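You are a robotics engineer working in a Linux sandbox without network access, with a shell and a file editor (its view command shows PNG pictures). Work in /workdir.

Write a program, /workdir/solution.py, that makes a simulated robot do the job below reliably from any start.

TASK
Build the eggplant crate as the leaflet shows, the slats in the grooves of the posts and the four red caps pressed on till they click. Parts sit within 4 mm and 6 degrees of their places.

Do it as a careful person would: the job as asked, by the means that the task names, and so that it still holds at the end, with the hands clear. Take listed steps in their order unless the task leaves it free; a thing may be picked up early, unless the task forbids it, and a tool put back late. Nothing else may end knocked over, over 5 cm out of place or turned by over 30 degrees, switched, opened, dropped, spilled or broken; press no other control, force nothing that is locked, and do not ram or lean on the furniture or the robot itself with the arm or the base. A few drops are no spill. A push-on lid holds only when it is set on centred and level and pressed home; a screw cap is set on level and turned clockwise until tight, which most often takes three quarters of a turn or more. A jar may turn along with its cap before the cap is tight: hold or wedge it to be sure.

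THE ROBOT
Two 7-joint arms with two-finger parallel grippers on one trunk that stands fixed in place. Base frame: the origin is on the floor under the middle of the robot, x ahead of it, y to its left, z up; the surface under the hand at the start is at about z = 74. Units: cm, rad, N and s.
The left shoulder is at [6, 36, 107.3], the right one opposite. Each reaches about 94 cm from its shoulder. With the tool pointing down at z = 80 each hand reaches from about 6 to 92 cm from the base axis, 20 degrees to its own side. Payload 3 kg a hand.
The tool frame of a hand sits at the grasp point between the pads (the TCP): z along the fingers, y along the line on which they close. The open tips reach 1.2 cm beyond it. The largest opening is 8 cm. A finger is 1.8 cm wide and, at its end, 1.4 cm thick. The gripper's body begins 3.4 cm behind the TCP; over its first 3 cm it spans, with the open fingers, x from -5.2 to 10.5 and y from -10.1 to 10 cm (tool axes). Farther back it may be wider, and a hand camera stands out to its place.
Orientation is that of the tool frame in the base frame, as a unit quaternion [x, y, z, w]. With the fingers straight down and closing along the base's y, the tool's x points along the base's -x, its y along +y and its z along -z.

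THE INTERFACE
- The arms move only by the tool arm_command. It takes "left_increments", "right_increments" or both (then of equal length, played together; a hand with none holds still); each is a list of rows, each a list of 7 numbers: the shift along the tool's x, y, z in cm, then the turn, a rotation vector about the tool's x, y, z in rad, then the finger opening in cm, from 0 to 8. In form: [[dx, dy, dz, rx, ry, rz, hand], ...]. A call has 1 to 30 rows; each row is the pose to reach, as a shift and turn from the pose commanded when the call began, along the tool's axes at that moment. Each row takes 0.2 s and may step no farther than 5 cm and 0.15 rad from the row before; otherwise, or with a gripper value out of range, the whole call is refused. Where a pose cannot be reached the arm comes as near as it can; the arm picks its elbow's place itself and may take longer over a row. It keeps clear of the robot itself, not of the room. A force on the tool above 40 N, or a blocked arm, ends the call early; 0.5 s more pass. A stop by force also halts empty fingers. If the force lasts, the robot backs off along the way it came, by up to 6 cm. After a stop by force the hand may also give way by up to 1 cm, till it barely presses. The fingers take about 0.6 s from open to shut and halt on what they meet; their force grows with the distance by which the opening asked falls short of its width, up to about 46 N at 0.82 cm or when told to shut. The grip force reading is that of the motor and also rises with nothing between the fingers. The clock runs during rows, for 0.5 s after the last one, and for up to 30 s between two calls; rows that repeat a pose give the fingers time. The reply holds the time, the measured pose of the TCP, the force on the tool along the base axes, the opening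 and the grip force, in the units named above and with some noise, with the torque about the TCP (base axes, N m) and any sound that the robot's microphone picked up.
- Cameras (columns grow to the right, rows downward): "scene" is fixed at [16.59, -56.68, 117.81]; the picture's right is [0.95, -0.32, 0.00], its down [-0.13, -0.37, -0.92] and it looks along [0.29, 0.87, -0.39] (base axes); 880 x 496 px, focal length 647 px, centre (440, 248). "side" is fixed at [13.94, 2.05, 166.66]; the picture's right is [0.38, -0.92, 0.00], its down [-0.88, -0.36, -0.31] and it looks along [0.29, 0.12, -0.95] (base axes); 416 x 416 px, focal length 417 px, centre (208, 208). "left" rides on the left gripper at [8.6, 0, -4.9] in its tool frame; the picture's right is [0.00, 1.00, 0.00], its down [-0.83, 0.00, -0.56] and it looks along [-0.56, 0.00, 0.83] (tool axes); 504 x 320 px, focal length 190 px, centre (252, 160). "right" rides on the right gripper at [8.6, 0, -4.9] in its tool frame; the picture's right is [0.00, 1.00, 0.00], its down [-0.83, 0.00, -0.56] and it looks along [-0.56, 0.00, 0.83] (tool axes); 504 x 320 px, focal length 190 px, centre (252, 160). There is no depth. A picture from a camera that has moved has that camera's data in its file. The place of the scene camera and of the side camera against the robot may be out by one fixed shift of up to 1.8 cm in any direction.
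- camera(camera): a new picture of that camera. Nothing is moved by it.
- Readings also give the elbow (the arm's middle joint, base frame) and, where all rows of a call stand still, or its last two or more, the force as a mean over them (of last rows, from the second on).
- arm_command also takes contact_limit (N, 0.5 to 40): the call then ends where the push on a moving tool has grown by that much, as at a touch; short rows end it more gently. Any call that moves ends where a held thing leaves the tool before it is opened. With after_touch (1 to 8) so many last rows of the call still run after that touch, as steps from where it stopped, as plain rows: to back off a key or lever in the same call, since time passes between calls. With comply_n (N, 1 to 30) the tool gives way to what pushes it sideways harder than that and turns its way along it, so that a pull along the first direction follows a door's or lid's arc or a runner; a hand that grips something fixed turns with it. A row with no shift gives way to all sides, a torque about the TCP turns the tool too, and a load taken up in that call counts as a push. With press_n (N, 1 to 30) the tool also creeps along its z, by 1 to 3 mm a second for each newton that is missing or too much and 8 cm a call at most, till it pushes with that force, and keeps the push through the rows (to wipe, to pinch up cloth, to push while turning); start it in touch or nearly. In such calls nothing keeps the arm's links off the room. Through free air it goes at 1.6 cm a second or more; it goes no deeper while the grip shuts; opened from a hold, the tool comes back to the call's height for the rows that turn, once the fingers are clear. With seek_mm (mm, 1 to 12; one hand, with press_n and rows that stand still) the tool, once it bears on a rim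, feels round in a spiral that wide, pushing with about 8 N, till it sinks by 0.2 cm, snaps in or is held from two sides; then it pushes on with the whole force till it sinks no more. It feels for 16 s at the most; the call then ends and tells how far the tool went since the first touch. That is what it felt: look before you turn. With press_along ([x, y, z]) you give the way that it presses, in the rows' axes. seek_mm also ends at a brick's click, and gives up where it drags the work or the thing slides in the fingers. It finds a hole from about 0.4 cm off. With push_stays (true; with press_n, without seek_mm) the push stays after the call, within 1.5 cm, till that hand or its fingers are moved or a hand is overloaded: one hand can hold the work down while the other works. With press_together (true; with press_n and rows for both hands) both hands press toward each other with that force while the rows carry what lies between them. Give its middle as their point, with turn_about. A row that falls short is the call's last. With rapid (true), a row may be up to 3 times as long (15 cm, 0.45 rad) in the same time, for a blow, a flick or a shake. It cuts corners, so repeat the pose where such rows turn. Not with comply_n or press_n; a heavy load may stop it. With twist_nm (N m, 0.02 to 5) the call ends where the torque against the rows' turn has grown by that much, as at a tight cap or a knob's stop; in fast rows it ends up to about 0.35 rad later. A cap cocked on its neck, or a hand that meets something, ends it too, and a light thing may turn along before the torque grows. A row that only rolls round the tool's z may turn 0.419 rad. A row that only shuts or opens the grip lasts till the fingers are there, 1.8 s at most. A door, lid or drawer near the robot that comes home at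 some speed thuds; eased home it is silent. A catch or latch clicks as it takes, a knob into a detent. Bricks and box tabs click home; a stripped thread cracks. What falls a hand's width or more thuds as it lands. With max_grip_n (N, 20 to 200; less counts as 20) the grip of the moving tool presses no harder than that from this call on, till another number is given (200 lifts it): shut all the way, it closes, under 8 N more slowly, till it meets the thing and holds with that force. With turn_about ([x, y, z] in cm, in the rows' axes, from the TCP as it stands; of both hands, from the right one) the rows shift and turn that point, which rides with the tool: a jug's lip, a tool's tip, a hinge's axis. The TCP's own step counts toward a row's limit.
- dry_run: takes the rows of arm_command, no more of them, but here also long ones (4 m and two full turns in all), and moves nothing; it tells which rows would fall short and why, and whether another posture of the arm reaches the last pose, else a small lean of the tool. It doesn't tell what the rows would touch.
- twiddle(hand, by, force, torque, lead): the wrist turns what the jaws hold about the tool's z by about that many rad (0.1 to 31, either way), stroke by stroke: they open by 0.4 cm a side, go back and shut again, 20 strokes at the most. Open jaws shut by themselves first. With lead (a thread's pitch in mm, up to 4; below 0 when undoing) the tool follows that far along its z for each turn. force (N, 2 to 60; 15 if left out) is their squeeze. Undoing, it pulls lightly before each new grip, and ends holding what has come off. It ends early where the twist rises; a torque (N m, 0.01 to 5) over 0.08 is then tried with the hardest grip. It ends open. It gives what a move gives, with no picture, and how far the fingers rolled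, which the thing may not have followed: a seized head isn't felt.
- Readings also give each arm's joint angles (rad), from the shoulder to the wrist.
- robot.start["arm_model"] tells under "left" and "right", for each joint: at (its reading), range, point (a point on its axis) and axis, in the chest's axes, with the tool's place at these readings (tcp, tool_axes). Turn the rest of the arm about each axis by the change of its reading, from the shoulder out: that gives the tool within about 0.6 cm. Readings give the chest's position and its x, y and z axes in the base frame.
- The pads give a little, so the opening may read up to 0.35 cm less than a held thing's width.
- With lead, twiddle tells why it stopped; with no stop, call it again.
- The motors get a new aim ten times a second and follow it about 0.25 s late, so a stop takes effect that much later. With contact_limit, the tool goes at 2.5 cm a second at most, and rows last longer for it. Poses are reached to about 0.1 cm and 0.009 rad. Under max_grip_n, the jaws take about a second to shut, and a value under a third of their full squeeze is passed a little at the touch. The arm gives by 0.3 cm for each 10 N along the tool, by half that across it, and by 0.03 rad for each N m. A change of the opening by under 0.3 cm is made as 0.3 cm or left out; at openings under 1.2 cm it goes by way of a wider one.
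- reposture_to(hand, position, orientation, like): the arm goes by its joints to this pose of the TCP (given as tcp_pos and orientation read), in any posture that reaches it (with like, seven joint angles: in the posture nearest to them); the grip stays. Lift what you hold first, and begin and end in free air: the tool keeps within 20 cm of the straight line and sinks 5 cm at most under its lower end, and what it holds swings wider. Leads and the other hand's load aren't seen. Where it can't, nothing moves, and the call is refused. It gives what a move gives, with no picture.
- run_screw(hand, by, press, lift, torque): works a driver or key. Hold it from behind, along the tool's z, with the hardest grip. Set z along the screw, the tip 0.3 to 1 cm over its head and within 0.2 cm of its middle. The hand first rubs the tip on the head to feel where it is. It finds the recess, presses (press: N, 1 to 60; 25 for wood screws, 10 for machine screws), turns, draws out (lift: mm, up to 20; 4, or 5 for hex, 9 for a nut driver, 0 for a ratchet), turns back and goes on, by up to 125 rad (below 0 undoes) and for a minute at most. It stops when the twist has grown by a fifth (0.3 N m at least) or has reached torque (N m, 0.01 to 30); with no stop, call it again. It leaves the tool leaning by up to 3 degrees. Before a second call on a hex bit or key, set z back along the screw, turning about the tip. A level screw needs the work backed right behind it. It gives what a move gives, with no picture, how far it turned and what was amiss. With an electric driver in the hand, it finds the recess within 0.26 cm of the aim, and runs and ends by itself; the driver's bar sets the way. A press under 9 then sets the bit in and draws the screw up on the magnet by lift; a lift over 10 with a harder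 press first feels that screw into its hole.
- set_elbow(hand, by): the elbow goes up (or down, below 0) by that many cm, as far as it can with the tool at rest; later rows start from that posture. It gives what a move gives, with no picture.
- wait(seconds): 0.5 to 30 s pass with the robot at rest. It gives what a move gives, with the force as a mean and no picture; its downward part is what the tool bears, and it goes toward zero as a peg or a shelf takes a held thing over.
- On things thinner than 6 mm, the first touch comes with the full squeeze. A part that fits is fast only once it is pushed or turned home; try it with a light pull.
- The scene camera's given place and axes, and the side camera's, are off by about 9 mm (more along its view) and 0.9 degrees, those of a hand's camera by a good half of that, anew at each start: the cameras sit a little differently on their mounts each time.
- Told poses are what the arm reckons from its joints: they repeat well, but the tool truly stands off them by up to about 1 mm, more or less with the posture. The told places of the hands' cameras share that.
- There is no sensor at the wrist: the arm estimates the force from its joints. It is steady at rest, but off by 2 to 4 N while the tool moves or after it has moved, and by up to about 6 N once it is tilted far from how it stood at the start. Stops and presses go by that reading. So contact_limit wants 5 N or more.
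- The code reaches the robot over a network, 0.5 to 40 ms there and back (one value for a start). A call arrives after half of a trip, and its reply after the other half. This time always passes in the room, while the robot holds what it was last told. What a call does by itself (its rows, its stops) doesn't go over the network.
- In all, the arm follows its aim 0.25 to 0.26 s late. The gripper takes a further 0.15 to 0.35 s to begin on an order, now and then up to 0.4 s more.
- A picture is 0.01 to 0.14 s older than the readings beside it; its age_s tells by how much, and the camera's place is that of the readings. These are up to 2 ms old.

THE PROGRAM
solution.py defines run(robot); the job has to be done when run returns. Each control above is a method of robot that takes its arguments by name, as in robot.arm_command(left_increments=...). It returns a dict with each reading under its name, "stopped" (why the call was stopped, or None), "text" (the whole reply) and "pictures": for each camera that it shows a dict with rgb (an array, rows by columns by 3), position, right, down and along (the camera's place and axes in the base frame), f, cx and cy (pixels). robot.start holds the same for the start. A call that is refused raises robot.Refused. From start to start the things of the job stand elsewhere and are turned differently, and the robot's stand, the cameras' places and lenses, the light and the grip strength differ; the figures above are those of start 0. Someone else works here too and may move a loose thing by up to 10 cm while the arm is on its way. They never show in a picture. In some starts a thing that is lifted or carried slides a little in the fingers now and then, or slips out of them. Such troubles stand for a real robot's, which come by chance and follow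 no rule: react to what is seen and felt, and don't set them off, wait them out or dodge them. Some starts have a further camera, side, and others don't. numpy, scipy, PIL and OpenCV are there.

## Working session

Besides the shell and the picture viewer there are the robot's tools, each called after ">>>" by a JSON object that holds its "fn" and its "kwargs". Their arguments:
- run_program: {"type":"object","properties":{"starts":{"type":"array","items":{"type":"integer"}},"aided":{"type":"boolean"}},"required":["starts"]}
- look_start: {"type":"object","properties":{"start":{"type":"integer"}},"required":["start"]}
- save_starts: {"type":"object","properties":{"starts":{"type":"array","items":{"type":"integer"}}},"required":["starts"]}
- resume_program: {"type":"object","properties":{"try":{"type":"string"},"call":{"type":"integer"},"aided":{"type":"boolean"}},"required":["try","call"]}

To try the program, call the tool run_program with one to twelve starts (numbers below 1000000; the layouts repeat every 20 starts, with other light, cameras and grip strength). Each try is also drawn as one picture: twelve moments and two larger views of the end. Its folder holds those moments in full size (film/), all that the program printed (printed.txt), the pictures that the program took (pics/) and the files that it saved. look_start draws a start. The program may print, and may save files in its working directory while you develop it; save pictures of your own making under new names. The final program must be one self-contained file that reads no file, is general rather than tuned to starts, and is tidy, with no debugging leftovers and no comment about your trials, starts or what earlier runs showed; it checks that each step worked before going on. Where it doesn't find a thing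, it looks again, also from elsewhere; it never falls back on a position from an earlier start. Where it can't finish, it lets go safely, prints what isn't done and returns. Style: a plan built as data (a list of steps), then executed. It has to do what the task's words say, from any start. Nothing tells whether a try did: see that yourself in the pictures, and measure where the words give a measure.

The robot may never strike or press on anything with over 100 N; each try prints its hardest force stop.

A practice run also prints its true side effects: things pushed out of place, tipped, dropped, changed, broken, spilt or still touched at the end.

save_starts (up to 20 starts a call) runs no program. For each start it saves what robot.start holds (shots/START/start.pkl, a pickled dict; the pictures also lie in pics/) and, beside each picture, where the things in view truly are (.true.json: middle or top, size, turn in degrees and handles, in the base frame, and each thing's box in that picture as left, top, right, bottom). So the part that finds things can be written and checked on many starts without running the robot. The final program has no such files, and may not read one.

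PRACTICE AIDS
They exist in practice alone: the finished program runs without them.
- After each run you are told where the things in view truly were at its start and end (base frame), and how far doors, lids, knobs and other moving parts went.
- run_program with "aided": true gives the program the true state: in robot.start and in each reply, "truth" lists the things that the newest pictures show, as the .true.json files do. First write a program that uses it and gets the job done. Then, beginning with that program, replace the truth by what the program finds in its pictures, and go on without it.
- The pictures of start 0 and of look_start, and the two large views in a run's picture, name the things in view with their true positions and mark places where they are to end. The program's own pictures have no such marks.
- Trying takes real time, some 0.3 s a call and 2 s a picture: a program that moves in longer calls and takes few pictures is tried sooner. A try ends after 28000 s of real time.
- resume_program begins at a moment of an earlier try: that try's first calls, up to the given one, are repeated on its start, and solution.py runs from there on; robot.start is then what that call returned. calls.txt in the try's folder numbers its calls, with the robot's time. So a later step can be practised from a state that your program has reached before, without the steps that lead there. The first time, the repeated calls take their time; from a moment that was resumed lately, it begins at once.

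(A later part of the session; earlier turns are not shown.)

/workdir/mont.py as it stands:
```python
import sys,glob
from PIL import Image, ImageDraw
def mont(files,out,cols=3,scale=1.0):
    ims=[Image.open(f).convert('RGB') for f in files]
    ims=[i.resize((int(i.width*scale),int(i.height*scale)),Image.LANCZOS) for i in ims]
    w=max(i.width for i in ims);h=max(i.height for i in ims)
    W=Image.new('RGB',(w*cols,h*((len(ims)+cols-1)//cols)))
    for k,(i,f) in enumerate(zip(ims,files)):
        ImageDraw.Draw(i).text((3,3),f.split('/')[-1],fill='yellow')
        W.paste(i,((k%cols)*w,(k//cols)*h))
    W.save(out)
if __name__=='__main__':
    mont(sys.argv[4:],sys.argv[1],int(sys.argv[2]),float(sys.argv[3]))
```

View /workdir/v/a.png

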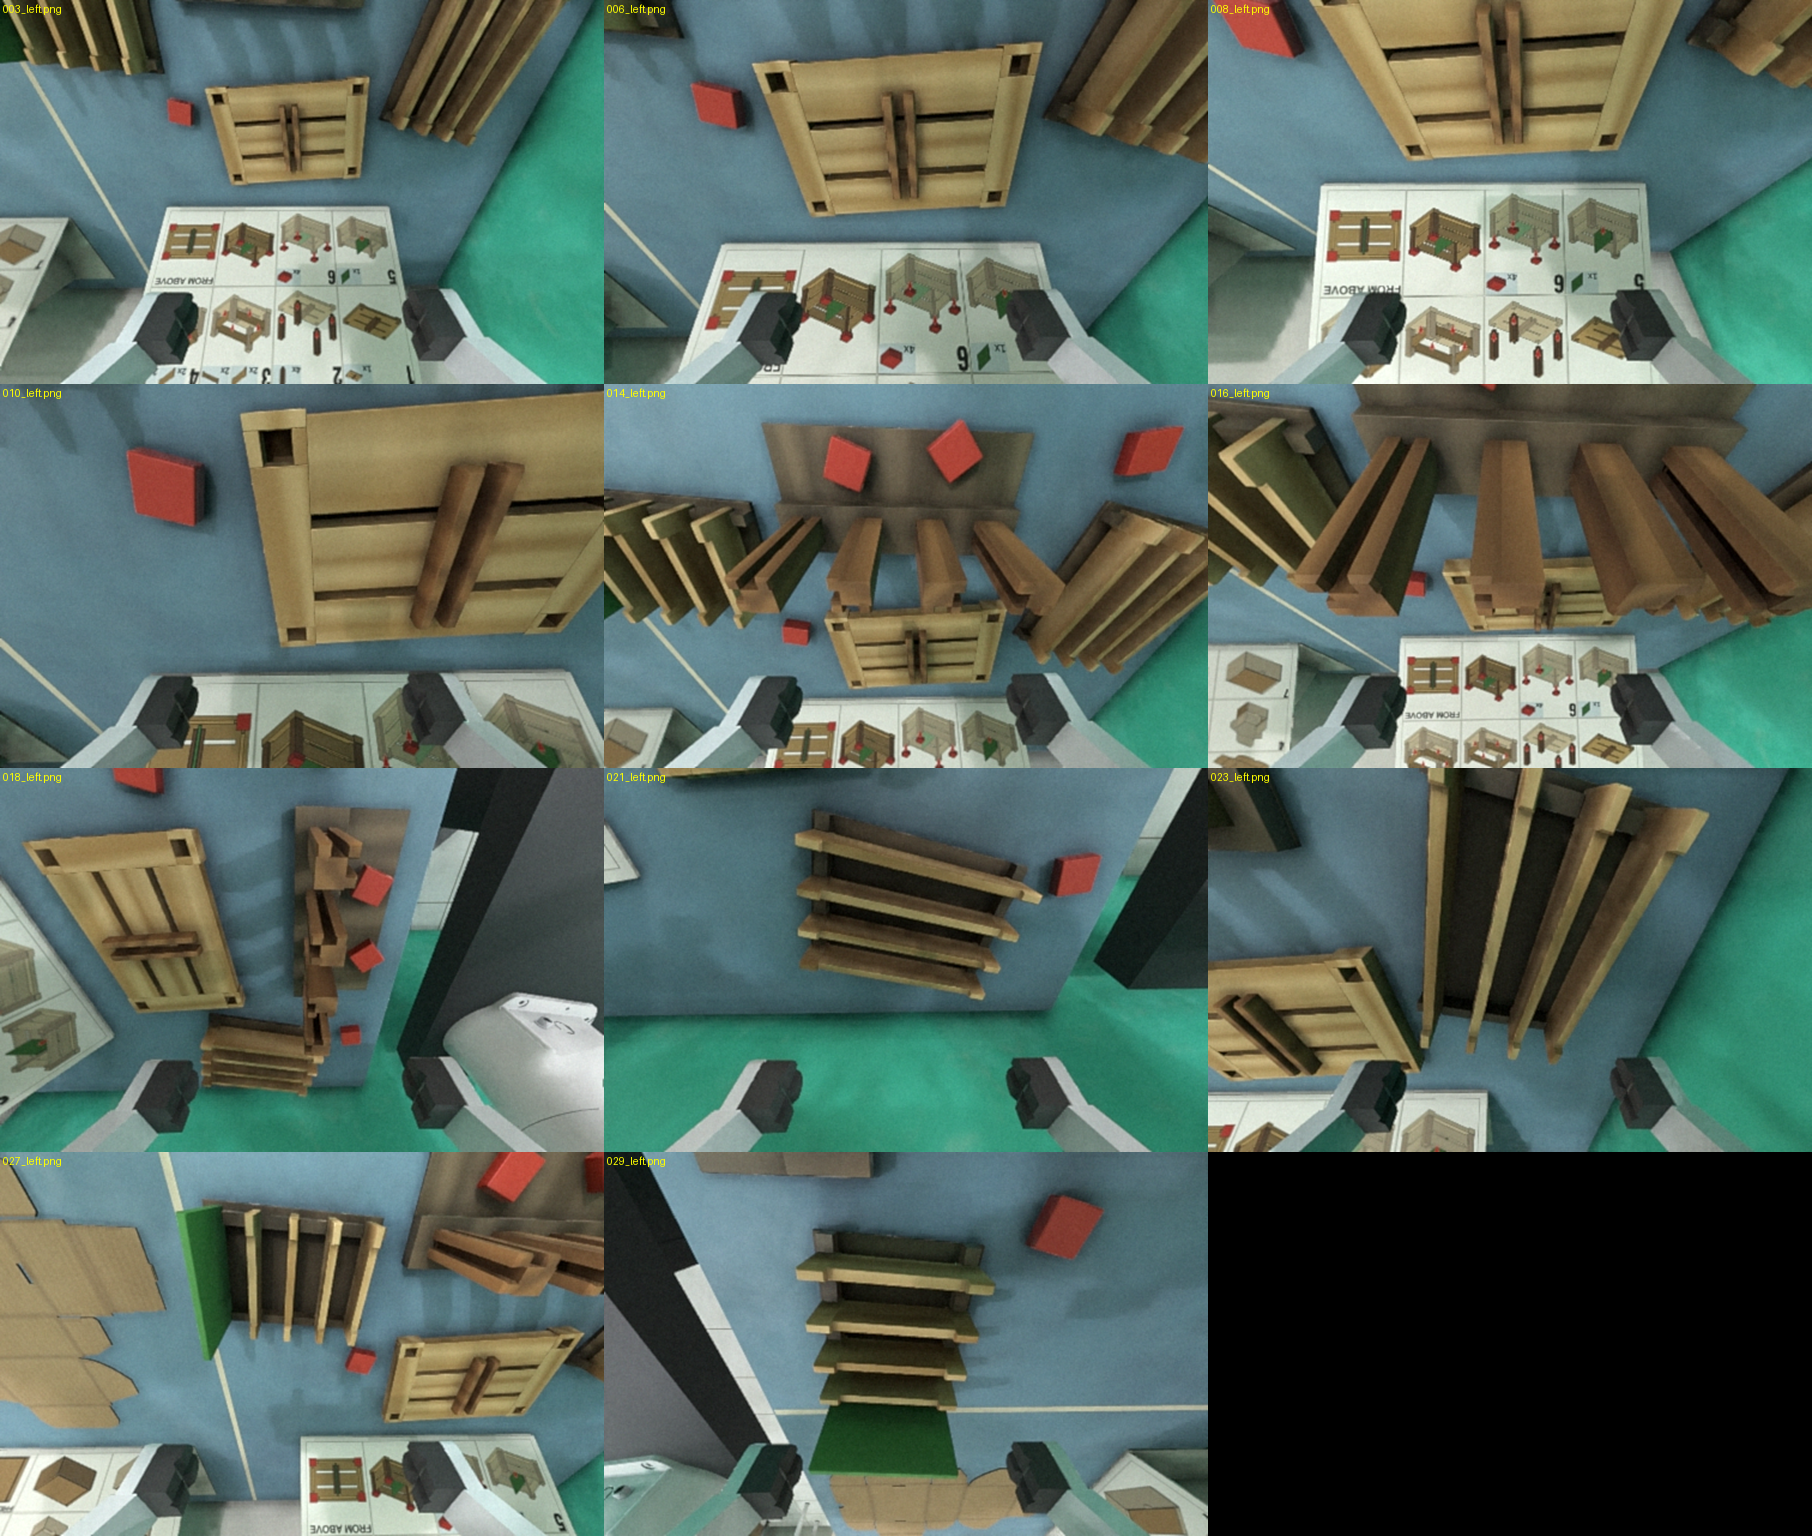

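```bash
cd /workdir; python3 -c "
from PIL import Image
P='runs/003_start0/pics/'
W=Image.new('RGB',(1600,1200))
W.paste(Image.open(P+'010_left.png').crop((180,10,300,100)).resize((800,600),Image.BICUBIC),(0,0))
W.paste(Image.open(P+'014_left.png').crop((90,90,250,210)).resize((800,600),Image.BICUBIC),(800,0))
W.paste(Image.open(P+'016_left.png').crop((60,30,300,210)).resize((800,600),Image.BICUBIC),(0,600))
W.paste(Image.open(P+'018_left.png').crop((220,30,380,150)).resize((800,600),Image.BICUBIC),(800,600))
W.save('v/a.png')"
```

```text
(no output)
```

View /workdir/v/a.png

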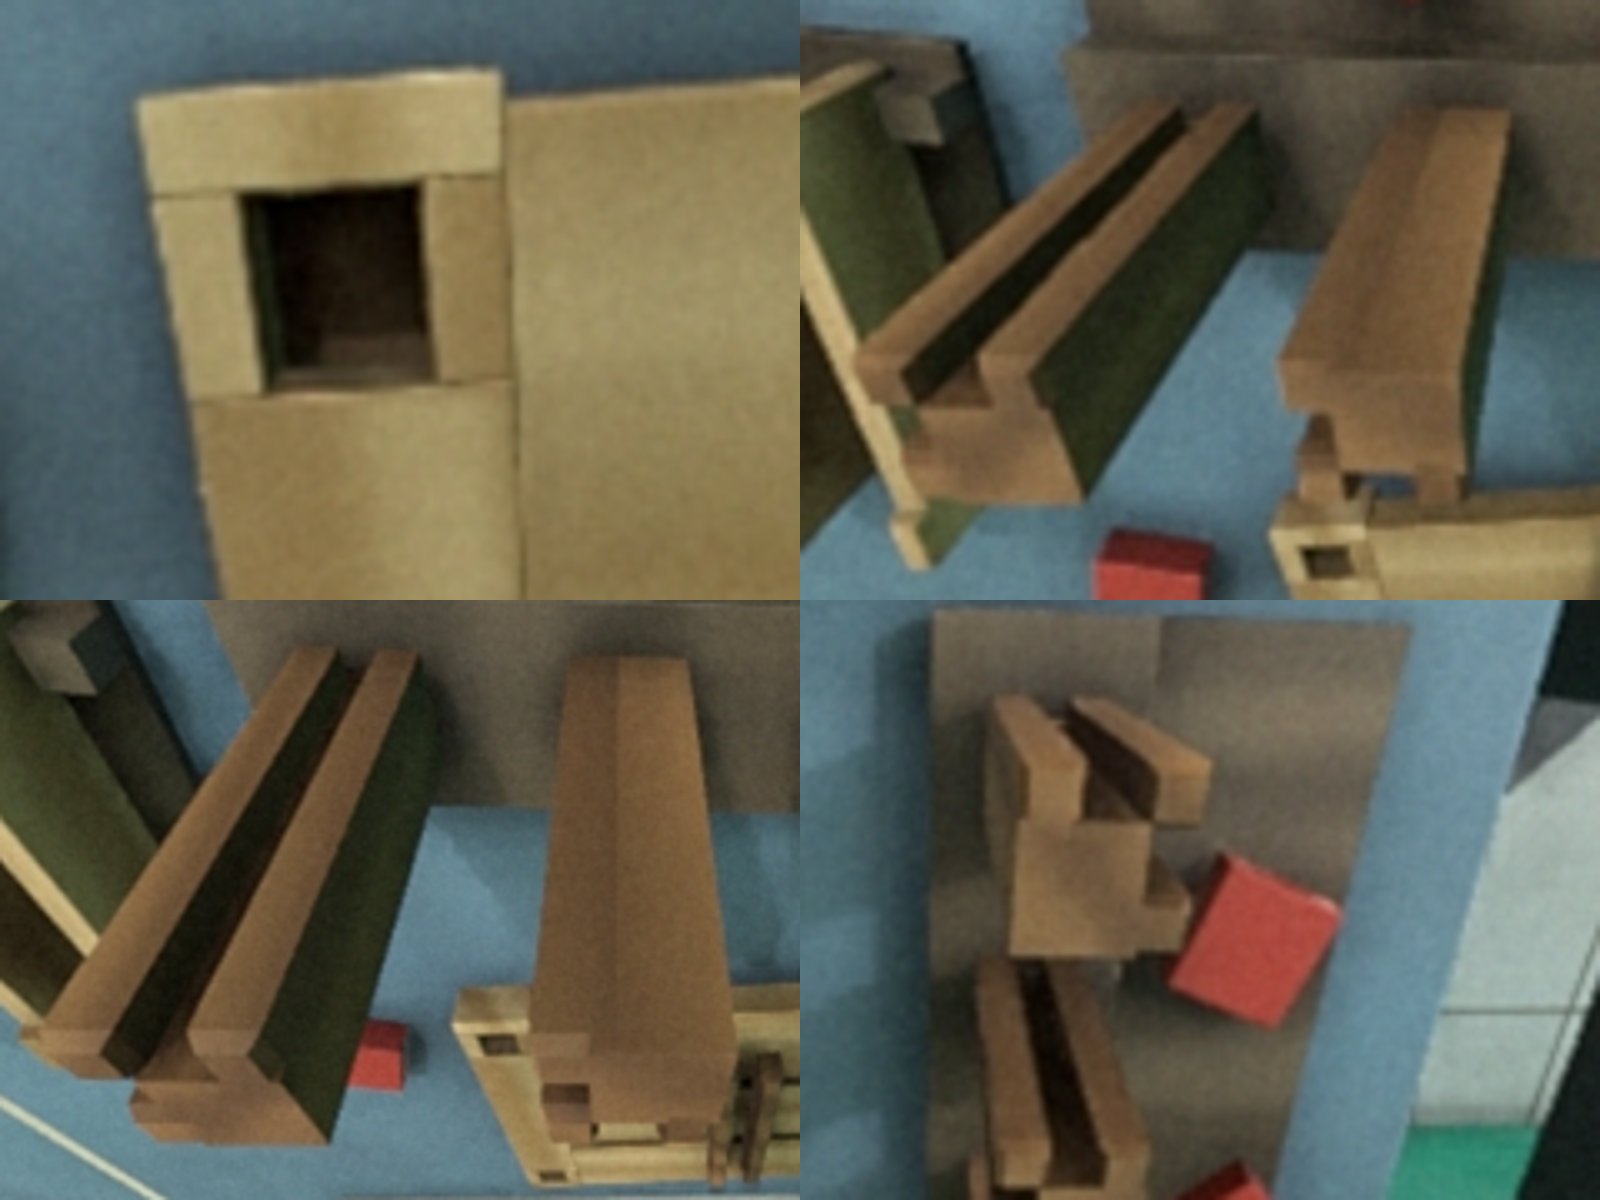

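```bash
cd /workdir; cat > base_exp.py <<'E'
import numpy as np, time, pickle
from scipy.spatial.transform import Rotation as Rot
DOWN=np.array([[-1.,0,0],[0,1,0],[0,0,-1]])
def rot(a,d): return Rot.from_euler(a,d,degrees=True).as_matrix()
def ori(yaw=0,pitch=0,roll=0):
    return rot('z',yaw)@DOWN@rot('y',pitch)@rot('x',roll)
class Arm:
    def __init__(s,robot,side):
        s.r=robot;s.side=side;s.last=robot.start
        s.p=np.array(s.last[side+'_tcp_pos'],float);s.R=Rot.from_quat(s.last[side+'_orientation']).as_matrix();s.g=8.
    def sync(s):
        s.p=np.array(s.last[s.side+'_tcp_pos'],float);s.R=Rot.from_quat(s.last[s.side+'_orientation']).as_matrix()
    def go(s,p=None,R=None,g=None,step=4.,hold=2,**kw):
        p=s.p if p is None else np.array(p,float);R=s.R if R is None else R;g=s.g if g is None else g
        d=s.R.T@(p-s.p);rv=Rot.from_matrix(s.R.T@R).as_rotvec()
        n=int(max(1,np.ceil(np.linalg.norm(d)/step),np.ceil(np.linalg.norm(rv)/0.14)))
        rows=[[*(d*k/n),*(rv*k/n),g] for k in range(1,n+1)]
        rows+= [rows[-1]]*hold
        t=time.time()
        s.last=l=s.r.arm_command(**{s.side+'_increments':[[float(v) for v in r] for r in rows]},**kw)
        s.p=p;s.R=R;s.g=g
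        e=np.array(s.last[s.side+'_tcp_pos'])-p
        er=Rot.from_matrix(R.T@Rot.from_quat(s.last[s.side+'_orientation']).as_matrix()).as_rotvec()
        print(s.side[0],p.round(2),'err',e.round(2),er.round(3),l['stopped'],'F',l.get(s.side+'_mean force',l[s.side+'_ft_force']),'g',l[s.side+'_grip_width'],l[s.side+'_gripper_force'],'t',l['clock'],{k:v for k,v in l.items() if not k.startswith(('left','right','chest')) and k not in('text','truth','pictures','stopped','clock')})
        if l['stopped'] or kw.get('press_n') or kw.get('comply_n'): s.sync()
        return s.last
shots=[]
def cam(robot,c='left',tag=''):
    r=robot.camera(camera=c);r['tag']=tag;shots.append(r);return r
E
cat base_exp.py > solution.py; cat >> solution.py <<'E'
def run(robot):
    L=Arm(robot,'left');Rr=Arm(robot,'right')
    Rr.go([45,-25,108],ori(0))
    def show(reach,rolls):
        L.go([45,14,104],ori(0))
        H=rot('x',-90)@DOWN
        L.go([45,14,104],H)
        y=14-reach
        Rr.go([45,y-14,108],ori(-90))
        Rr.go([45,y-8,106.5],ori(-90))
        for a in rolls:
            L.go(None,H@rot('z',a)); cam(robot,'right'); cam(robot,'left')
        Rr.go([45,y-20,108],ori(-90))
        L.go(None,H)
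        L.go(None,ori(0))
    # post
    L.go([35.9,17.3,95],ori(-2),4.)
    cam(robot)
    L.go([35.9,17.3,84.3]); cam(robot)
    L.go(g=0); cam(robot)
    L.go([35.9,17.3,100],step=2); cam(robot)
    show(9,[0,45,90,-45,-90])
    L.go([35.9,17.3,100],ori(-2))
    L.go([35.9,17.3,87]); cam(robot)
    L.go([35.9,17.3,84.3],contact_limit=8,step=0.5); L.go(g=4); L.go([35.9,17.3,100])
    # slat
    L.go([39.7,-1.2,95],ori(-5),2.4)
    L.go([39.7,-1.2,78]); cam(robot); L.go(g=0); cam(robot)
    L.go([39.7,-1.2,100],step=2); cam(robot)
    show(5,[0,45,90])
    L.go([39.7,-1.2,100],ori(-5)); L.go([39.7,-1.2,81]); L.go([39.7,-1.2,78],contact_limit=8,step=0.5); L.go(g=2.4); L.go([39.7,-1.2,100])
    # cap
    L.go([29.7,34.9,100],ori(8),6); L.go([29.7,34.9,82]);cam(robot); L.go([29.7,34.9,75.5]); cam(robot); L.go(g=0); cam(robot); L.go([29.7,34.9,100]); cam(robot)
    L.go([45,14,104],ori(0))
    H=rot('x',-90)@DOWN
    L.go([45,14,104],H)
    L.go([45,14,104],rot('x',-120)@DOWN)
    Rr.go([45,-8,112],ori(90,-40)); cam(robot,'right')
    Rr.go([45,4,112],ori(90,-40)); cam(robot,'right');cam(robot,'scene')
    pickle.dump(shots,open('shots.pkl','wb'))
E
```

```text
(no output)
```

>>> {"fn": "run_program", "kwargs": {"starts": [0], "aided": true}}

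```text
start 0: the program ran to its end; ended at 97 s after 82 calls; force stops 0; side effects: pressed on green wall with the arm or base; picture: runs/004_start0/film.png
truly, at the start (base frame, cm): crate floor middle [54.3, 16.8, 75.6], turned -86.0 degrees; corner post middle [36.4, 22.7, 80.1], turned -92.0 degrees; corner post middle [36.2, 17.3, 80.1], turned -2.0 degrees; corner post middle [36.1, 11.9, 80.1], turned -92.0 degrees; corner post middle [35.9, 6.5, 80.1], turned 178.0 degrees; long slat middle [45.6, 43.6, 77.0], turned -13.0 degrees; short slat middle [39.7, -1.2, 77.0], turned -5.0 degrees; long slat middle [44.8, 40.3, 77.0], turned -13.0 degrees; short slat middle [39.4, -4.6, 77.0], turned -5.0 degrees; long slat middle [44.0, 36.9, 77.0], turned -13.0 degrees; short slat middle [39.1, -7.9, 77.0], turned -5.0 degrees; long slat middle [43.2, 33.6, 77.0], turned -13.0 degrees; short slat middle [38.8, -11.3, 77.0], turned -5.0 degrees; divider middle [38.5, -14.7, 78.9], turned -5.0 degrees; corner cap middle [29.8, 19.1, 75.2], turned -141.0 degrees; corner cap middle [29.7, 34.9, 74.8], turned -82.0 degrees
truly, at the end (base frame, cm): crate floor middle [54.3, 16.8, 75.6], turned -86.0 degrees; corner post middle [36.4, 22.7, 80.1], turned -92.0 degrees; corner post middle [36.2, 17.2, 80.1], turned -2.0 degrees; corner post middle [36.1, 11.9, 80.1], turned -92.0 degrees; corner post middle [35.9, 6.5, 80.1], turned 178.0 degrees; long slat middle [45.6, 43.6, 77.0], turned -13.0 degrees; short slat middle [39.7, -1.2, 77.0], turned -5.0 degrees; long slat middle [44.8, 40.3, 77.0], turned -13.0 degrees; short slat middle [39.4, -4.6, 77.0], turned -5.0 degrees; long slat middle [44.0, 36.9, 77.0], turned -13.0 degrees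; short slat middle [39.1, -8.0, 77.0], turned -5.0 degrees; long slat middle [43.2, 33.6, 77.0], turned -13.0 degrees; short slat middle [38.8, -11.4, 77.0], turned -5.0 degrees; divider middle [38.5, -14.8, 78.9], turned -5.0 degrees; corner cap middle [29.8, 19.1, 75.2], turned -141.0 degrees; corner cap middle [29.7, 34.9, 74.8], turned -82.0 degrees
g outside); the commanded pose is now the measured one F [1.7, 0.7, -0.2] g 0.0 35.8 t 89.0 {'the left forearm leant on something, up to 40 N': '', 'hardest press of base, trunk or arm so far': '46 N', 'stops so far': 12, 'stopped in row 2 (left hand)': 'the arm was blocked (forearm on something outside); the commanded pose is now the measured one'}
l [ 45.  14. 104.] err [-8.26 -1.16 -9.74] [-0.02  -0.006  0.092] stopped in row 2 (left hand): the arm was blocked (forearm on something outside); the commanded pose is now the measured one F [0.1, -0.7, -0.4] g 0.0 35.8 t 89.9 {'the left forearm leant on something, up to 20 N': '', 'hardest press of base, trunk or arm so far': '46 N', 'stops so far': 13, 'stopped in row 2 (left hand)': 'the arm was blocked (forearm on something outside); the commanded pose is now the measured one'}
l [ 45.  14. 104.] err [-8.32 -1.18 -9.85] [-1.581  0.069  0.085] stopped in row 2 (left hand): the arm was blocked (forearm on something outside); the commanded pose is now the measured one F [0.7, 0.6, 0.5] g 0.0 35.4 t 91.5 {'the left forearm leant on something, up to 58 N': '', 'hardest press of base, trunk or arm so far': '57 N', 'stops so far': 14, 'stopped in row 2 (left hand)': 'the arm was blocked (forearm on something outside); the commanded pose is now the measured one'}
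l [ 45.  14. 104.] err [ -8.42  -1.52 -10.36] [-2.011  0.131  0.078] stopped in row 2 (left hand): the arm was blocked (forearm on something outside); the commanded pose is now the measured one F [2.8, 0.1, 0.3] g 0.0 35.2 t 92.4 {'the left forearm leant on something, up to 194 N': '', 'hardest press of base, trunk or arm so far': '188 N', 'stops so far': 15, 'stopped in row 2 (left hand)': 'the arm was blocked (forearm on something outside); the commanded pose is now the measured one'}
r [ 45.  -8. 112.] err [  0.03 -17.19  -2.32] [-1.072  0.003 -2.952] stopped in row 1 (left hand): the arm was blocked (forearm on something outside); the commanded pose is now the measured one F [-2.4, -0.8, 0.4] g 8.0 0.1 t 93.8 {'the left forearm leant on something, up to 68 N': '', 'hardest press of base, trunk or arm so far': '188 N', 'stops so far': 16, 'stopped in row 1 (left hand)': 'the arm was blocked (forearm on something outside); the commanded pose is now the measured one'}
r [ 45.   4. 112.] err [ -0.15 -18.66  -1.4 ] [-0.682 -0.006 -1.868] None F [-1.8, -1.8, -1.0] g 8.0 0.1 t 96.9 {'hardest press of base, trunk or arm so far': '188 N', 'stops so far': 16}
```

```bash
cd /workdir; cut -c1-230 runs/004_start0/printed.txt | head -60
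```

```text
r [ 45. -25. 108.] err [-0.05 -0.09 -0.02] [0. 0. 0.] None F [-2.0, 1.0, 0.61] g 8.0 0.0 t 2.0 {}
l [35.9 17.3 95. ] err [-0.02  0.    0.02] [ 0.     0.004 -0.001] None F [1.85, 2.42, -1.25] g 4.0 0.0 t 4.5 {}
l [35.9 17.3 84.3] err [ 0.02 -0.04 -0.01] [ 0.     0.004 -0.001] None F [-0.06, 2.04, -1.24] g 4.0 0.2 t 6.0 {}
l [35.9 17.3 84.3] err [ 0.01 -0.04 -0.01] [ 0.     0.004 -0.001] None F [-0.57, 2.43, -0.87] g 2.41 46.1 t 7.7 {}
l [ 35.9  17.3 100. ] err [ 0.03 -0.05  0.02] [ 0.     0.004 -0.001] None F [0.28, 0.23, -2.73] g 2.41 45.8 t 10.3 {}
l [ 45.  14. 104.] err [ 0.02  0.01 -0.02] [ 0.     0.002 -0.002] None F [0.39, -0.21, -2.17] g 2.41 45.7 t 11.8 {}
l [ 45.  14. 104.] err [ 0.03 -0.02 -0.01] [ 0.003 -0.004 -0.001] None F [-0.6, 0.04, -0.91] g 2.41 46.0 t 15.1 {}
r [ 45.  -9. 108.] err [ 0.   -0.01 -0.08] [-0.001  0.001  0.003] None F [-2.62, -1.23, -1.14] g 8.0 0.0 t 18.4 {}
r [ 45.   -3.  106.5] err [-0.01  0.01  0.01] [-0.001  0.001  0.003] None F [-1.71, -0.78, -0.39] g 8.0 0.0 t 19.7 {}
l [ 45.  14. 104.] err [ 0.01 -0.01 -0.02] [ 0.    -0.004 -0.001] None F [-0.73, 0.29, -1.58] g 2.41 46.4 t 20.9 {}
l [ 45.  14. 104.] err [ 0.01 -0.08 -0.05] [-0.003  0.001  0.001] None F [0.52, 2.09, -2.24] g 2.41 46.0 t 23.1 {}
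l [ 45.  14. 104.] err [ 0.03 -0.04  0.02] [-0.001  0.001 -0.003] None F [-0.51, 1.79, -1.76] g 2.41 46.1 t 25.2 {}
l [ 45.  14. 104.] err [ 0.01 -0.05  0.01] [ 0.003 -0.003  0.   ] None F [1.31, 1.73, -2.83] g 2.41 46.0 t 29.6 {}
l [ 45.  14. 104.] err [-0.02 -0.01 -0.05] [0.002 0.    0.002] None F [0.45, 0.45, -3.67] g 2.41 45.9 t 31.7 {}
r [ 45. -15. 108.] err [-0.06 -0.04 -0.02] [-0.001  0.001  0.003] None F [-2.85, -0.12, -0.56] g 8.0 0.1 t 33.5 {}
l [ 45.  14. 104.] err [ 0.02 -0.03 -0.03] [ 0.001  0.001 -0.004] None F [-0.59, 0.31, -2.37] g 2.41 46.3 t 36.8 {}
l [ 45.  14. 104.] err [-0.05 -0.02  0.  ] [0.004 0.002 0.002] None F [1.54, 0.0, -1.8] g 2.41 45.9 t 40.1 {}
l [ 35.9  17.3 100. ] err [ 0.01 -0.03  0.  ] [ 0.002 -0.002 -0.003] None F [1.29, -0.04, -1.91] g 2.41 45.8 t 41.6 {}
l [35.9 17.3 87. ] err [-0.05 -0.07 -0.01] [ 0.002 -0.002 -0.001] None F [1.3, 0.01, -0.25] g 2.41 45.7 t 43.3 {}
l [35.9 17.3 84.3] err [ 0.02 -0.08  0.01] [ 0.002 -0.002 -0.001] None F [0.58, 0.97, 2.58] g 2.41 46.0 t 45.5 {}
l [35.9 17.3 84.3] err [ 0.02 -0.08  0.  ] [ 0.002 -0.002 -0.001] None F [0.65, 0.78, 1.66] g 4.0 0.0 t 47.0 {}
l [ 35.9  17.3 100. ] err [-0.07  0.    0.  ] [ 0.002 -0.002 -0.001] None F [0.88, 2.33, -1.31] g 4.0 0.1 t 48.7 {}
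l [39.7 -1.2 95. ] err [ 0.01 -0.06 -0.01] [-0.002 -0.002  0.001] None F [-0.46, 0.79, -1.02] g 2.41 0.0 t 50.6 {}
l [39.7 -1.2 78. ] err [-0.01 -0.06 -0.04] [-0.002 -0.002  0.001] None F [-0.32, 1.21, -0.73] g 2.41 0.1 t 52.5 {}
l [39.7 -1.2 78. ] err [-0.01 -0.05 -0.04] [-0.002 -0.002  0.001] None F [-0.4, 1.51, -0.28] g 0.7 46.5 t 54.0 {}
l [ 39.7  -1.2 100. ] err [-0.23 -0.21 -2.27] [-0.002  0.     0.003] stopped in row 13 (left hand): the arm was blocked (upper arm on something outside); the commanded pose is now the measured one F [-0.3, 2.4, -0.9] g 0.7 46.4 t 
l [ 45.  14. 104.] err [ -5.47 -14.57  -5.74] [ 0.002 -0.006  0.09 ] stopped in row 2 (left hand): the arm was blocked (upper arm on something outside); the commanded pose is now the measured one F [1.5, 3.1, -0.4] g 0.7 46.1 t 60
l [ 45.  14. 104.] err [ -5.55 -14.61  -5.75] [-1.568  0.068  0.077] stopped in row 2 (left hand): the arm was blocked (upper arm on something outside); the commanded pose is now the measured one F [0.8, 2.7, 0.4] g 0.7 46.0 t 61.
r [ 45.  -5. 108.] err [-0.04 -8.53  0.1 ] [-0.001  0.001  0.003] None F [-2.7, -0.7, -1.0] g 8.0 0.0 t 62.2 {'the left upper arm leant on something, up to 20 N': '', 'hardest press of base, trunk or arm so far': '44 N', 'stops so
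r [ 45.    1.  106.5] err [ -0.05 -14.54   1.59] [-0.001  0.004  0.003] None F [-2.7, -0.6, -1.0] g 8.0 0.0 t 63.0 {'the left upper arm leant on something, up to 18 N': '', 'hardest press of base, trunk or arm so far': '44 N', 'st
l [39.45 -0.61 98.25] err [-0.17 -0.15 -0.06] [-1.559  0.072  0.082] stopped in row 2 (left hand): the arm was blocked (upper arm on something outside); the commanded pose is now the measured one F [0.9, 1.9, 0.0] g 0.7 45.9 t 63.
l [39.28 -0.76 98.19] err [ 0.01 -0.01 -0.01] [-1.437  0.674 -0.532] stopped in row 2 (left hand): the arm was blocked (upper arm on something outside); the commanded pose is now the measured one F [0.3, 2.0, -0.7] g 0.7 46.2 t 64
l [39.29 -0.77 98.18] err [-0.19 -0.21  0.01] [-1.121  1.238 -1.121] stopped in row 2 (left hand): the arm was blocked (upper arm on something outside); the commanded pose is now the measured one F [0.6, 2.0, -0.9] g 0.7 46.4 t 65
r [ 45. -11. 108.] err [ -0.1  -14.44   1.52] [-0.001  0.004  0.   ] None F [-2.29, 0.63, -1.01] g 8.0 0.1 t 67.8 {'the left upper arm leant on something, up to 41 N': '', 'hardest press of base, trunk or arm so far': '44 N', 'sto
l [39.1  -0.98 98.19] err [-0.17 -0.17 -0.07] [-1.543  0.077  0.111] stopped in row 2 (left hand): the arm was blocked (upper arm on something outside); the commanded pose is now the measured one F [0.6, -0.1, -1.1] g 0.7 46.1 t 6
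l [38.93 -1.15 98.12] err [ 0.07  0.13 -0.06] [ 0.02  -0.014  0.076] stopped in row 2 (left hand): the arm was blocked (upper arm on something outside); the commanded pose is now the measured one F [0.8, 1.0, -0.3] g 0.7 46.1 t 70
l [ 39.7  -1.2 100. ] err [-0.07 -0.02  0.02] [-0.004 -0.004 -0.003] None F [0.41, 0.95, -1.66] g 0.7 46.4 t 71.2 {'hardest press of base, trunk or arm so far': '46 N', 'stops so far': 8}
l [39.7 -1.2 81. ] err [ 0.04 -0.01  0.03] [-0.002 -0.004 -0.003] None F [0.28, 1.58, -0.74] g 0.7 46.0 t 73.1 {'hardest press of base, trunk or arm so far': '46 N', 'stops so far': 8}
l [39.7 -1.2 78. ] err [0.04 0.02 0.03] [-0.002 -0.004 -0.003] None F [0.72, 1.26, 0.04] g 0.7 46.1 t 75.4 {'hardest press of base, trunk or arm so far': '46 N', 'stops so far': 8}
l [39.7 -1.2 78. ] err [0.04 0.02 0.03] [-0.002 -0.004 -0.003] None F [0.74, 1.25, 0.24] g 2.41 0.0 t 76.9 {'hardest press of base, trunk or arm so far': '46 N', 'stops so far': 8}
l [ 39.7  -1.2 100. ] err [-0.06  0.02  0.  ] [-0.002 -0.004 -0.003] None F [0.34, 1.51, -1.28] g 2.41 0.1 t 79.0 {'hardest press of base, trunk or arm so far': '46 N', 'stops so far': 8}
l [ 29.7  34.9 100. ] err [ 9.460e+00 -3.549e+01  2.000e-02] [-0.004 -0.006  0.228] stopped in row 2 (left hand): the arm was blocked (upper arm on something outside); the commanded pose is now the measured one F [1.5, 1.3, -0.5] 
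l [29.7 34.9 82. ] err [  6.31 -24.53  12.29] [-0.004 -0.002  0.01 ] stopped in row 5 (left hand): the arm was blocked (forearm on something outside); the commanded pose is now the measured one F [1.8, 1.2, -2.3] g 6.01 0.0 t 84.4
l [29.7 34.9 75.5] err [  5.74 -22.35  17.03] [-0.004  0.     0.004] stopped in row 3 (left hand): the arm was blocked (forearm on something outside); the commanded pose is now the measured one F [2.2, 0.2, -0.6] g 6.01 0.1 t 85.3
l [35.44 12.55 92.53] err [-0.05 -0.02  0.04] [-0.002  0.     0.   ] None F [1.75, -0.01, -0.77] g 0.0 35.7 t 87.4 {'the left forearm leant on something, up to 14 N': '', 'hardest press of base, trunk or arm so far': '46 N', 'stop
l [ 29.7  34.9 100. ] err [  5.51 -22.2   -7.47] [-0.006  0.     0.004] stopped in row 2 (left hand): the arm was blocked (forearm on something outside); the commanded pose is now the measured one F [1.7, 0.7, -0.2] g 0.0 35.8 t 8
l [ 45.  14. 104.] err [-8.26 -1.16 -9.74] [-0.02  -0.006  0.092] stopped in row 2 (left hand): the arm was blocked (forearm on something outside); the commanded pose is now the measured one F [0.1, -0.7, -0.4] g 0.0 35.8 t 89.9 {
l [ 45.  14. 104.] err [-8.32 -1.18 -9.85] [-1.581  0.069  0.085] stopped in row 2 (left hand): the arm was blocked (forearm on something outside); the commanded pose is now the measured one F [0.7, 0.6, 0.5] g 0.0 35.4 t 91.5 {'t
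l [ 45.  14. 104.] err [ -8.42  -1.52 -10.36] [-2.011  0.131  0.078] stopped in row 2 (left hand): the arm was blocked (forearm on something outside); the commanded pose is now the measured one F [2.8, 0.1, 0.3] g 0.0 35.2 t 92.4 
r [ 45.  -8. 112.] err [  0.03 -17.19  -2.32] [-1.072  0.003 -2.952] stopped in row 1 (left hand): the arm was blocked (forearm on something outside); the commanded pose is now the measured one F [-2.4, -0.8, 0.4] g 8.0 0.1 t 93.8
r [ 45.   4. 112.] err [ -0.15 -18.66  -1.4 ] [-0.682 -0.006 -1.868] None F [-1.8, -1.8, -1.0] g 8.0 0.1 t 96.9 {'hardest press of base, trunk or arm so far': '188 N', 'stops so far': 16}
```

View /workdir/runs/004_start0/film.png

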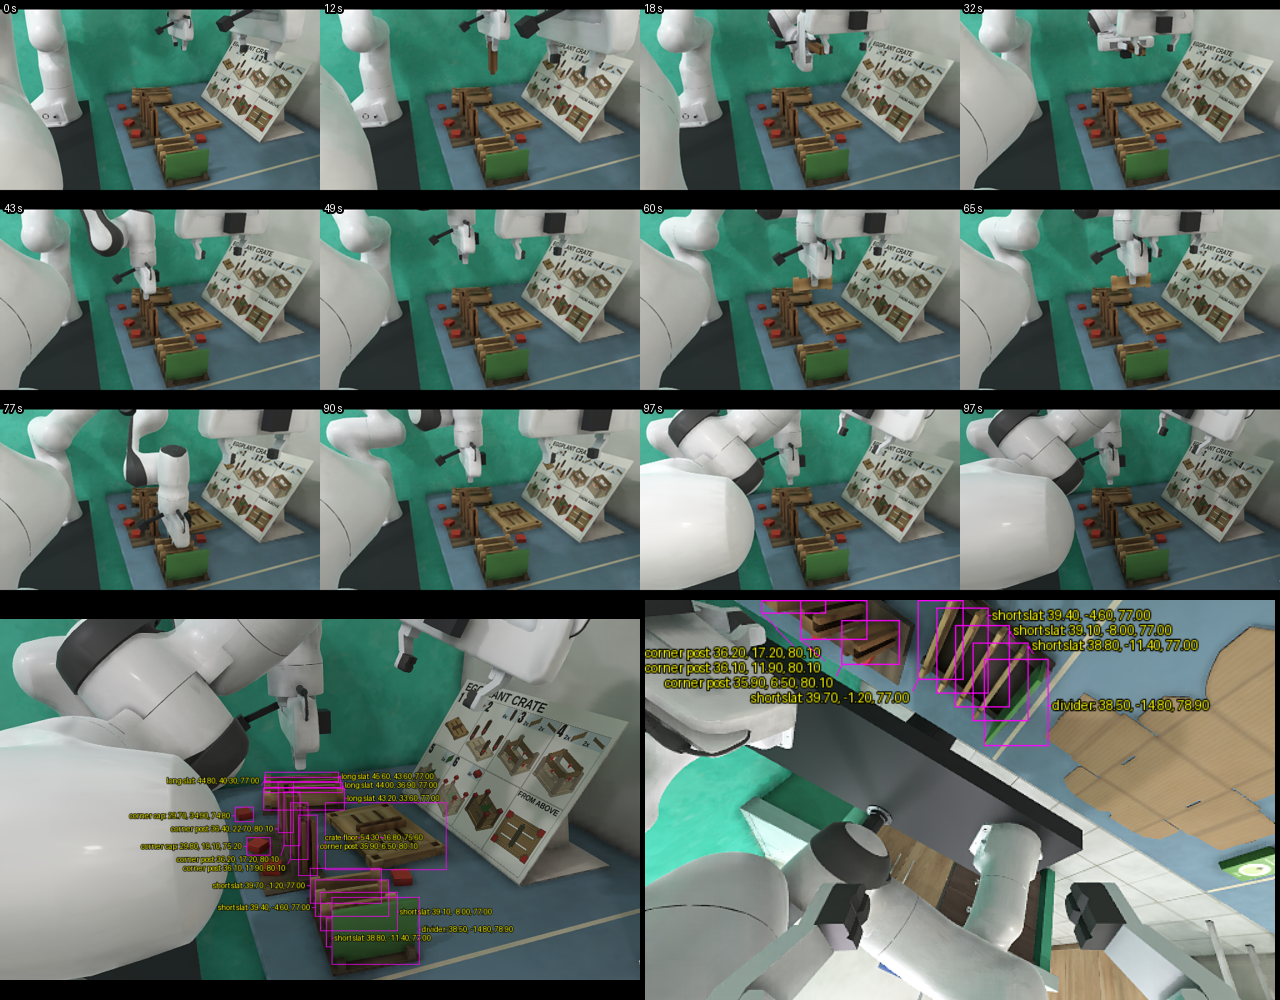

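```bash
cd /workdir; ls runs/004_start0/pics/*.png | tr '\n' ' ' | sed 's#runs/004_start0/pics/##g'; P=runs/004_start0/pics; python3 mont.py v/a.png 3 1.15 $(ls $P/*right.png | sed -n 2,6p) $(ls $P/*left.png | sed -n '2p;4p;5p;11p')
```

```text
000_left.png 000_right.png 000_scene.png 000_side.png 003_left.png 006_left.png 008_left.png 010_left.png 018_right.png 019_left.png 021_right.png 022_left.png 025_right.png 026_left.png 028_right.png 029_left.png 032_right.png 033_left.png 041_left.png 048_left.png 051_left.png 054_left.png 060_right.png 061_left.png 063_right.png 064_left.png 067_right.png 068_left.png 082_left.png 084_left.png 086_left.png 088_left.png 094_right.png 097_right.png 098_scene.png 
```

View /workdir/v/a.png

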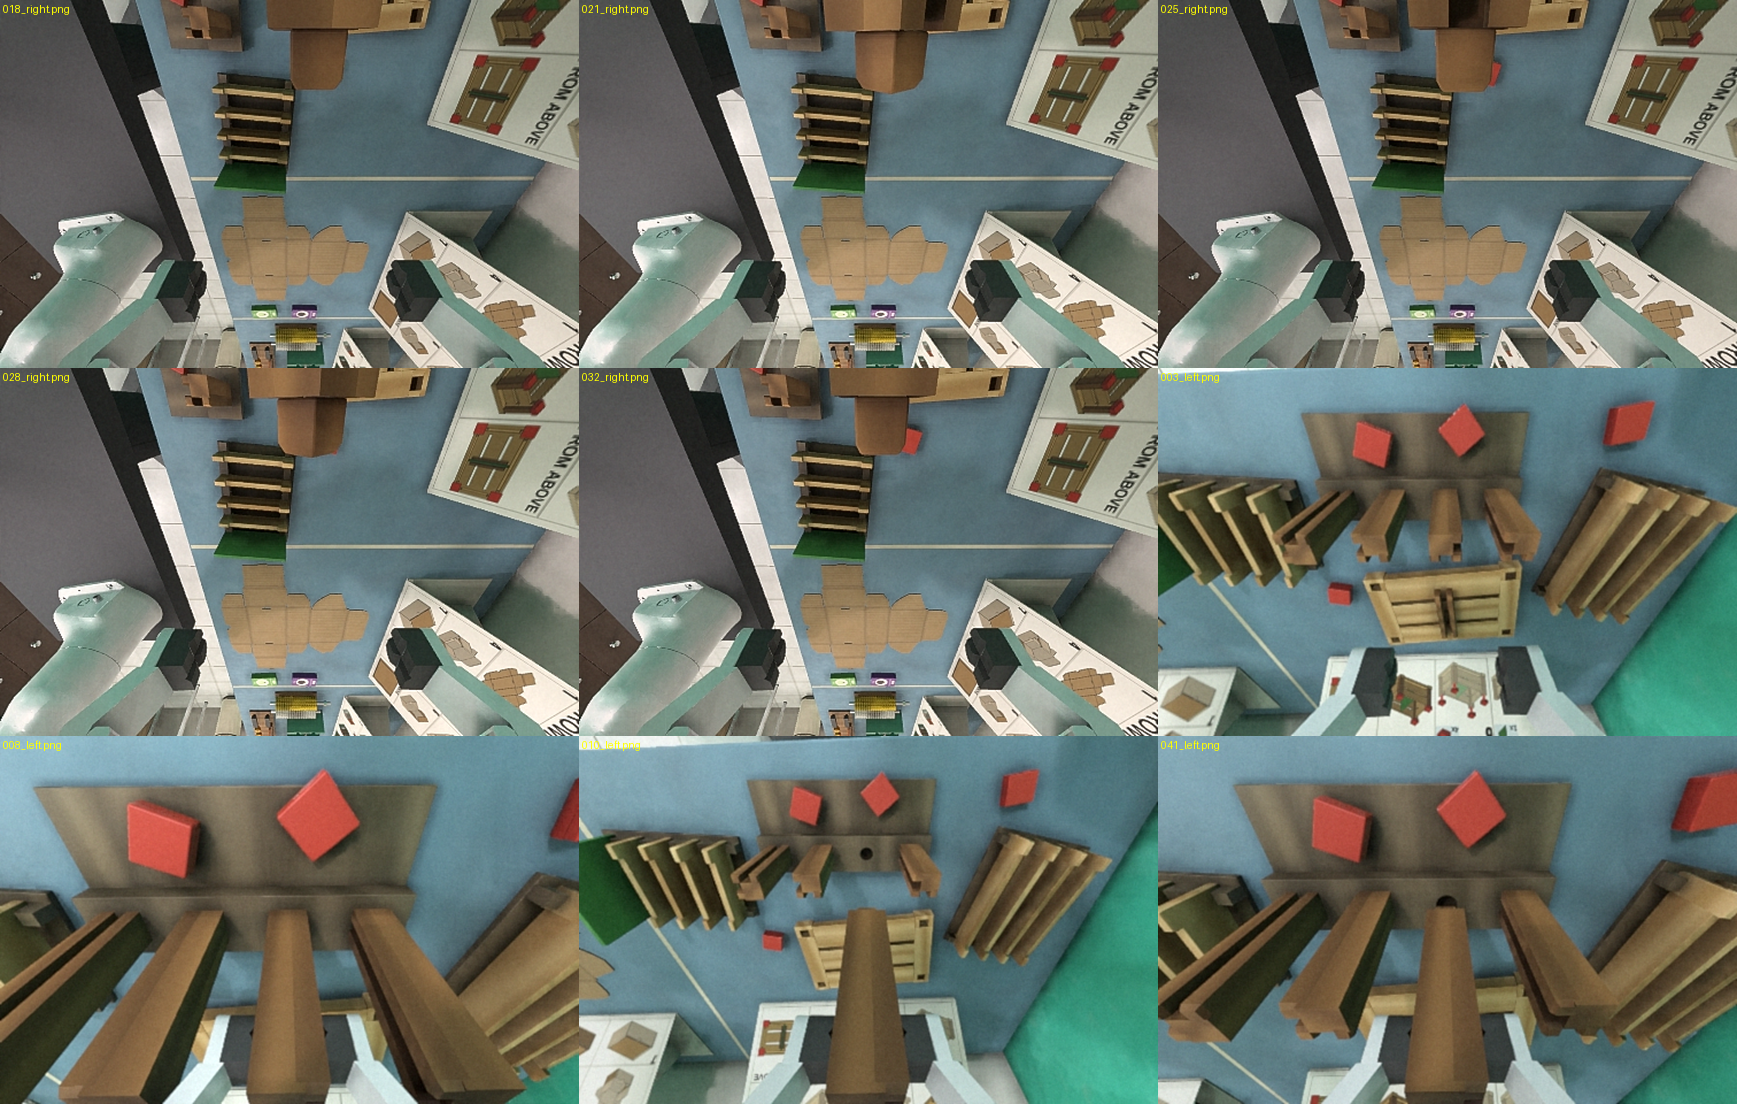

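```bash
cd /workdir; python3 -c "
from PIL import Image
P='runs/004_start0/pics/'
W=Image.new('RGB',(1500,1040))
for k,n in enumerate(['018','021','025']):
    W.paste(Image.open(P+n+'_right.png').crop((210,0,335,100)).resize((500,400),Image.BICUBIC),(500*k,0))
W.paste(Image.open(P+'054_left.png').crop((130,140,380,320)).resize((750,540),Image.BICUBIC),(0,400))
W.paste(Image.open('shots/15/pics/000_scene.png').crop((520,290,730,441)).resize((750,540),Image.BICUBIC),(750,400))
W.save('v/a.png')"
```

```text
(no output)
```

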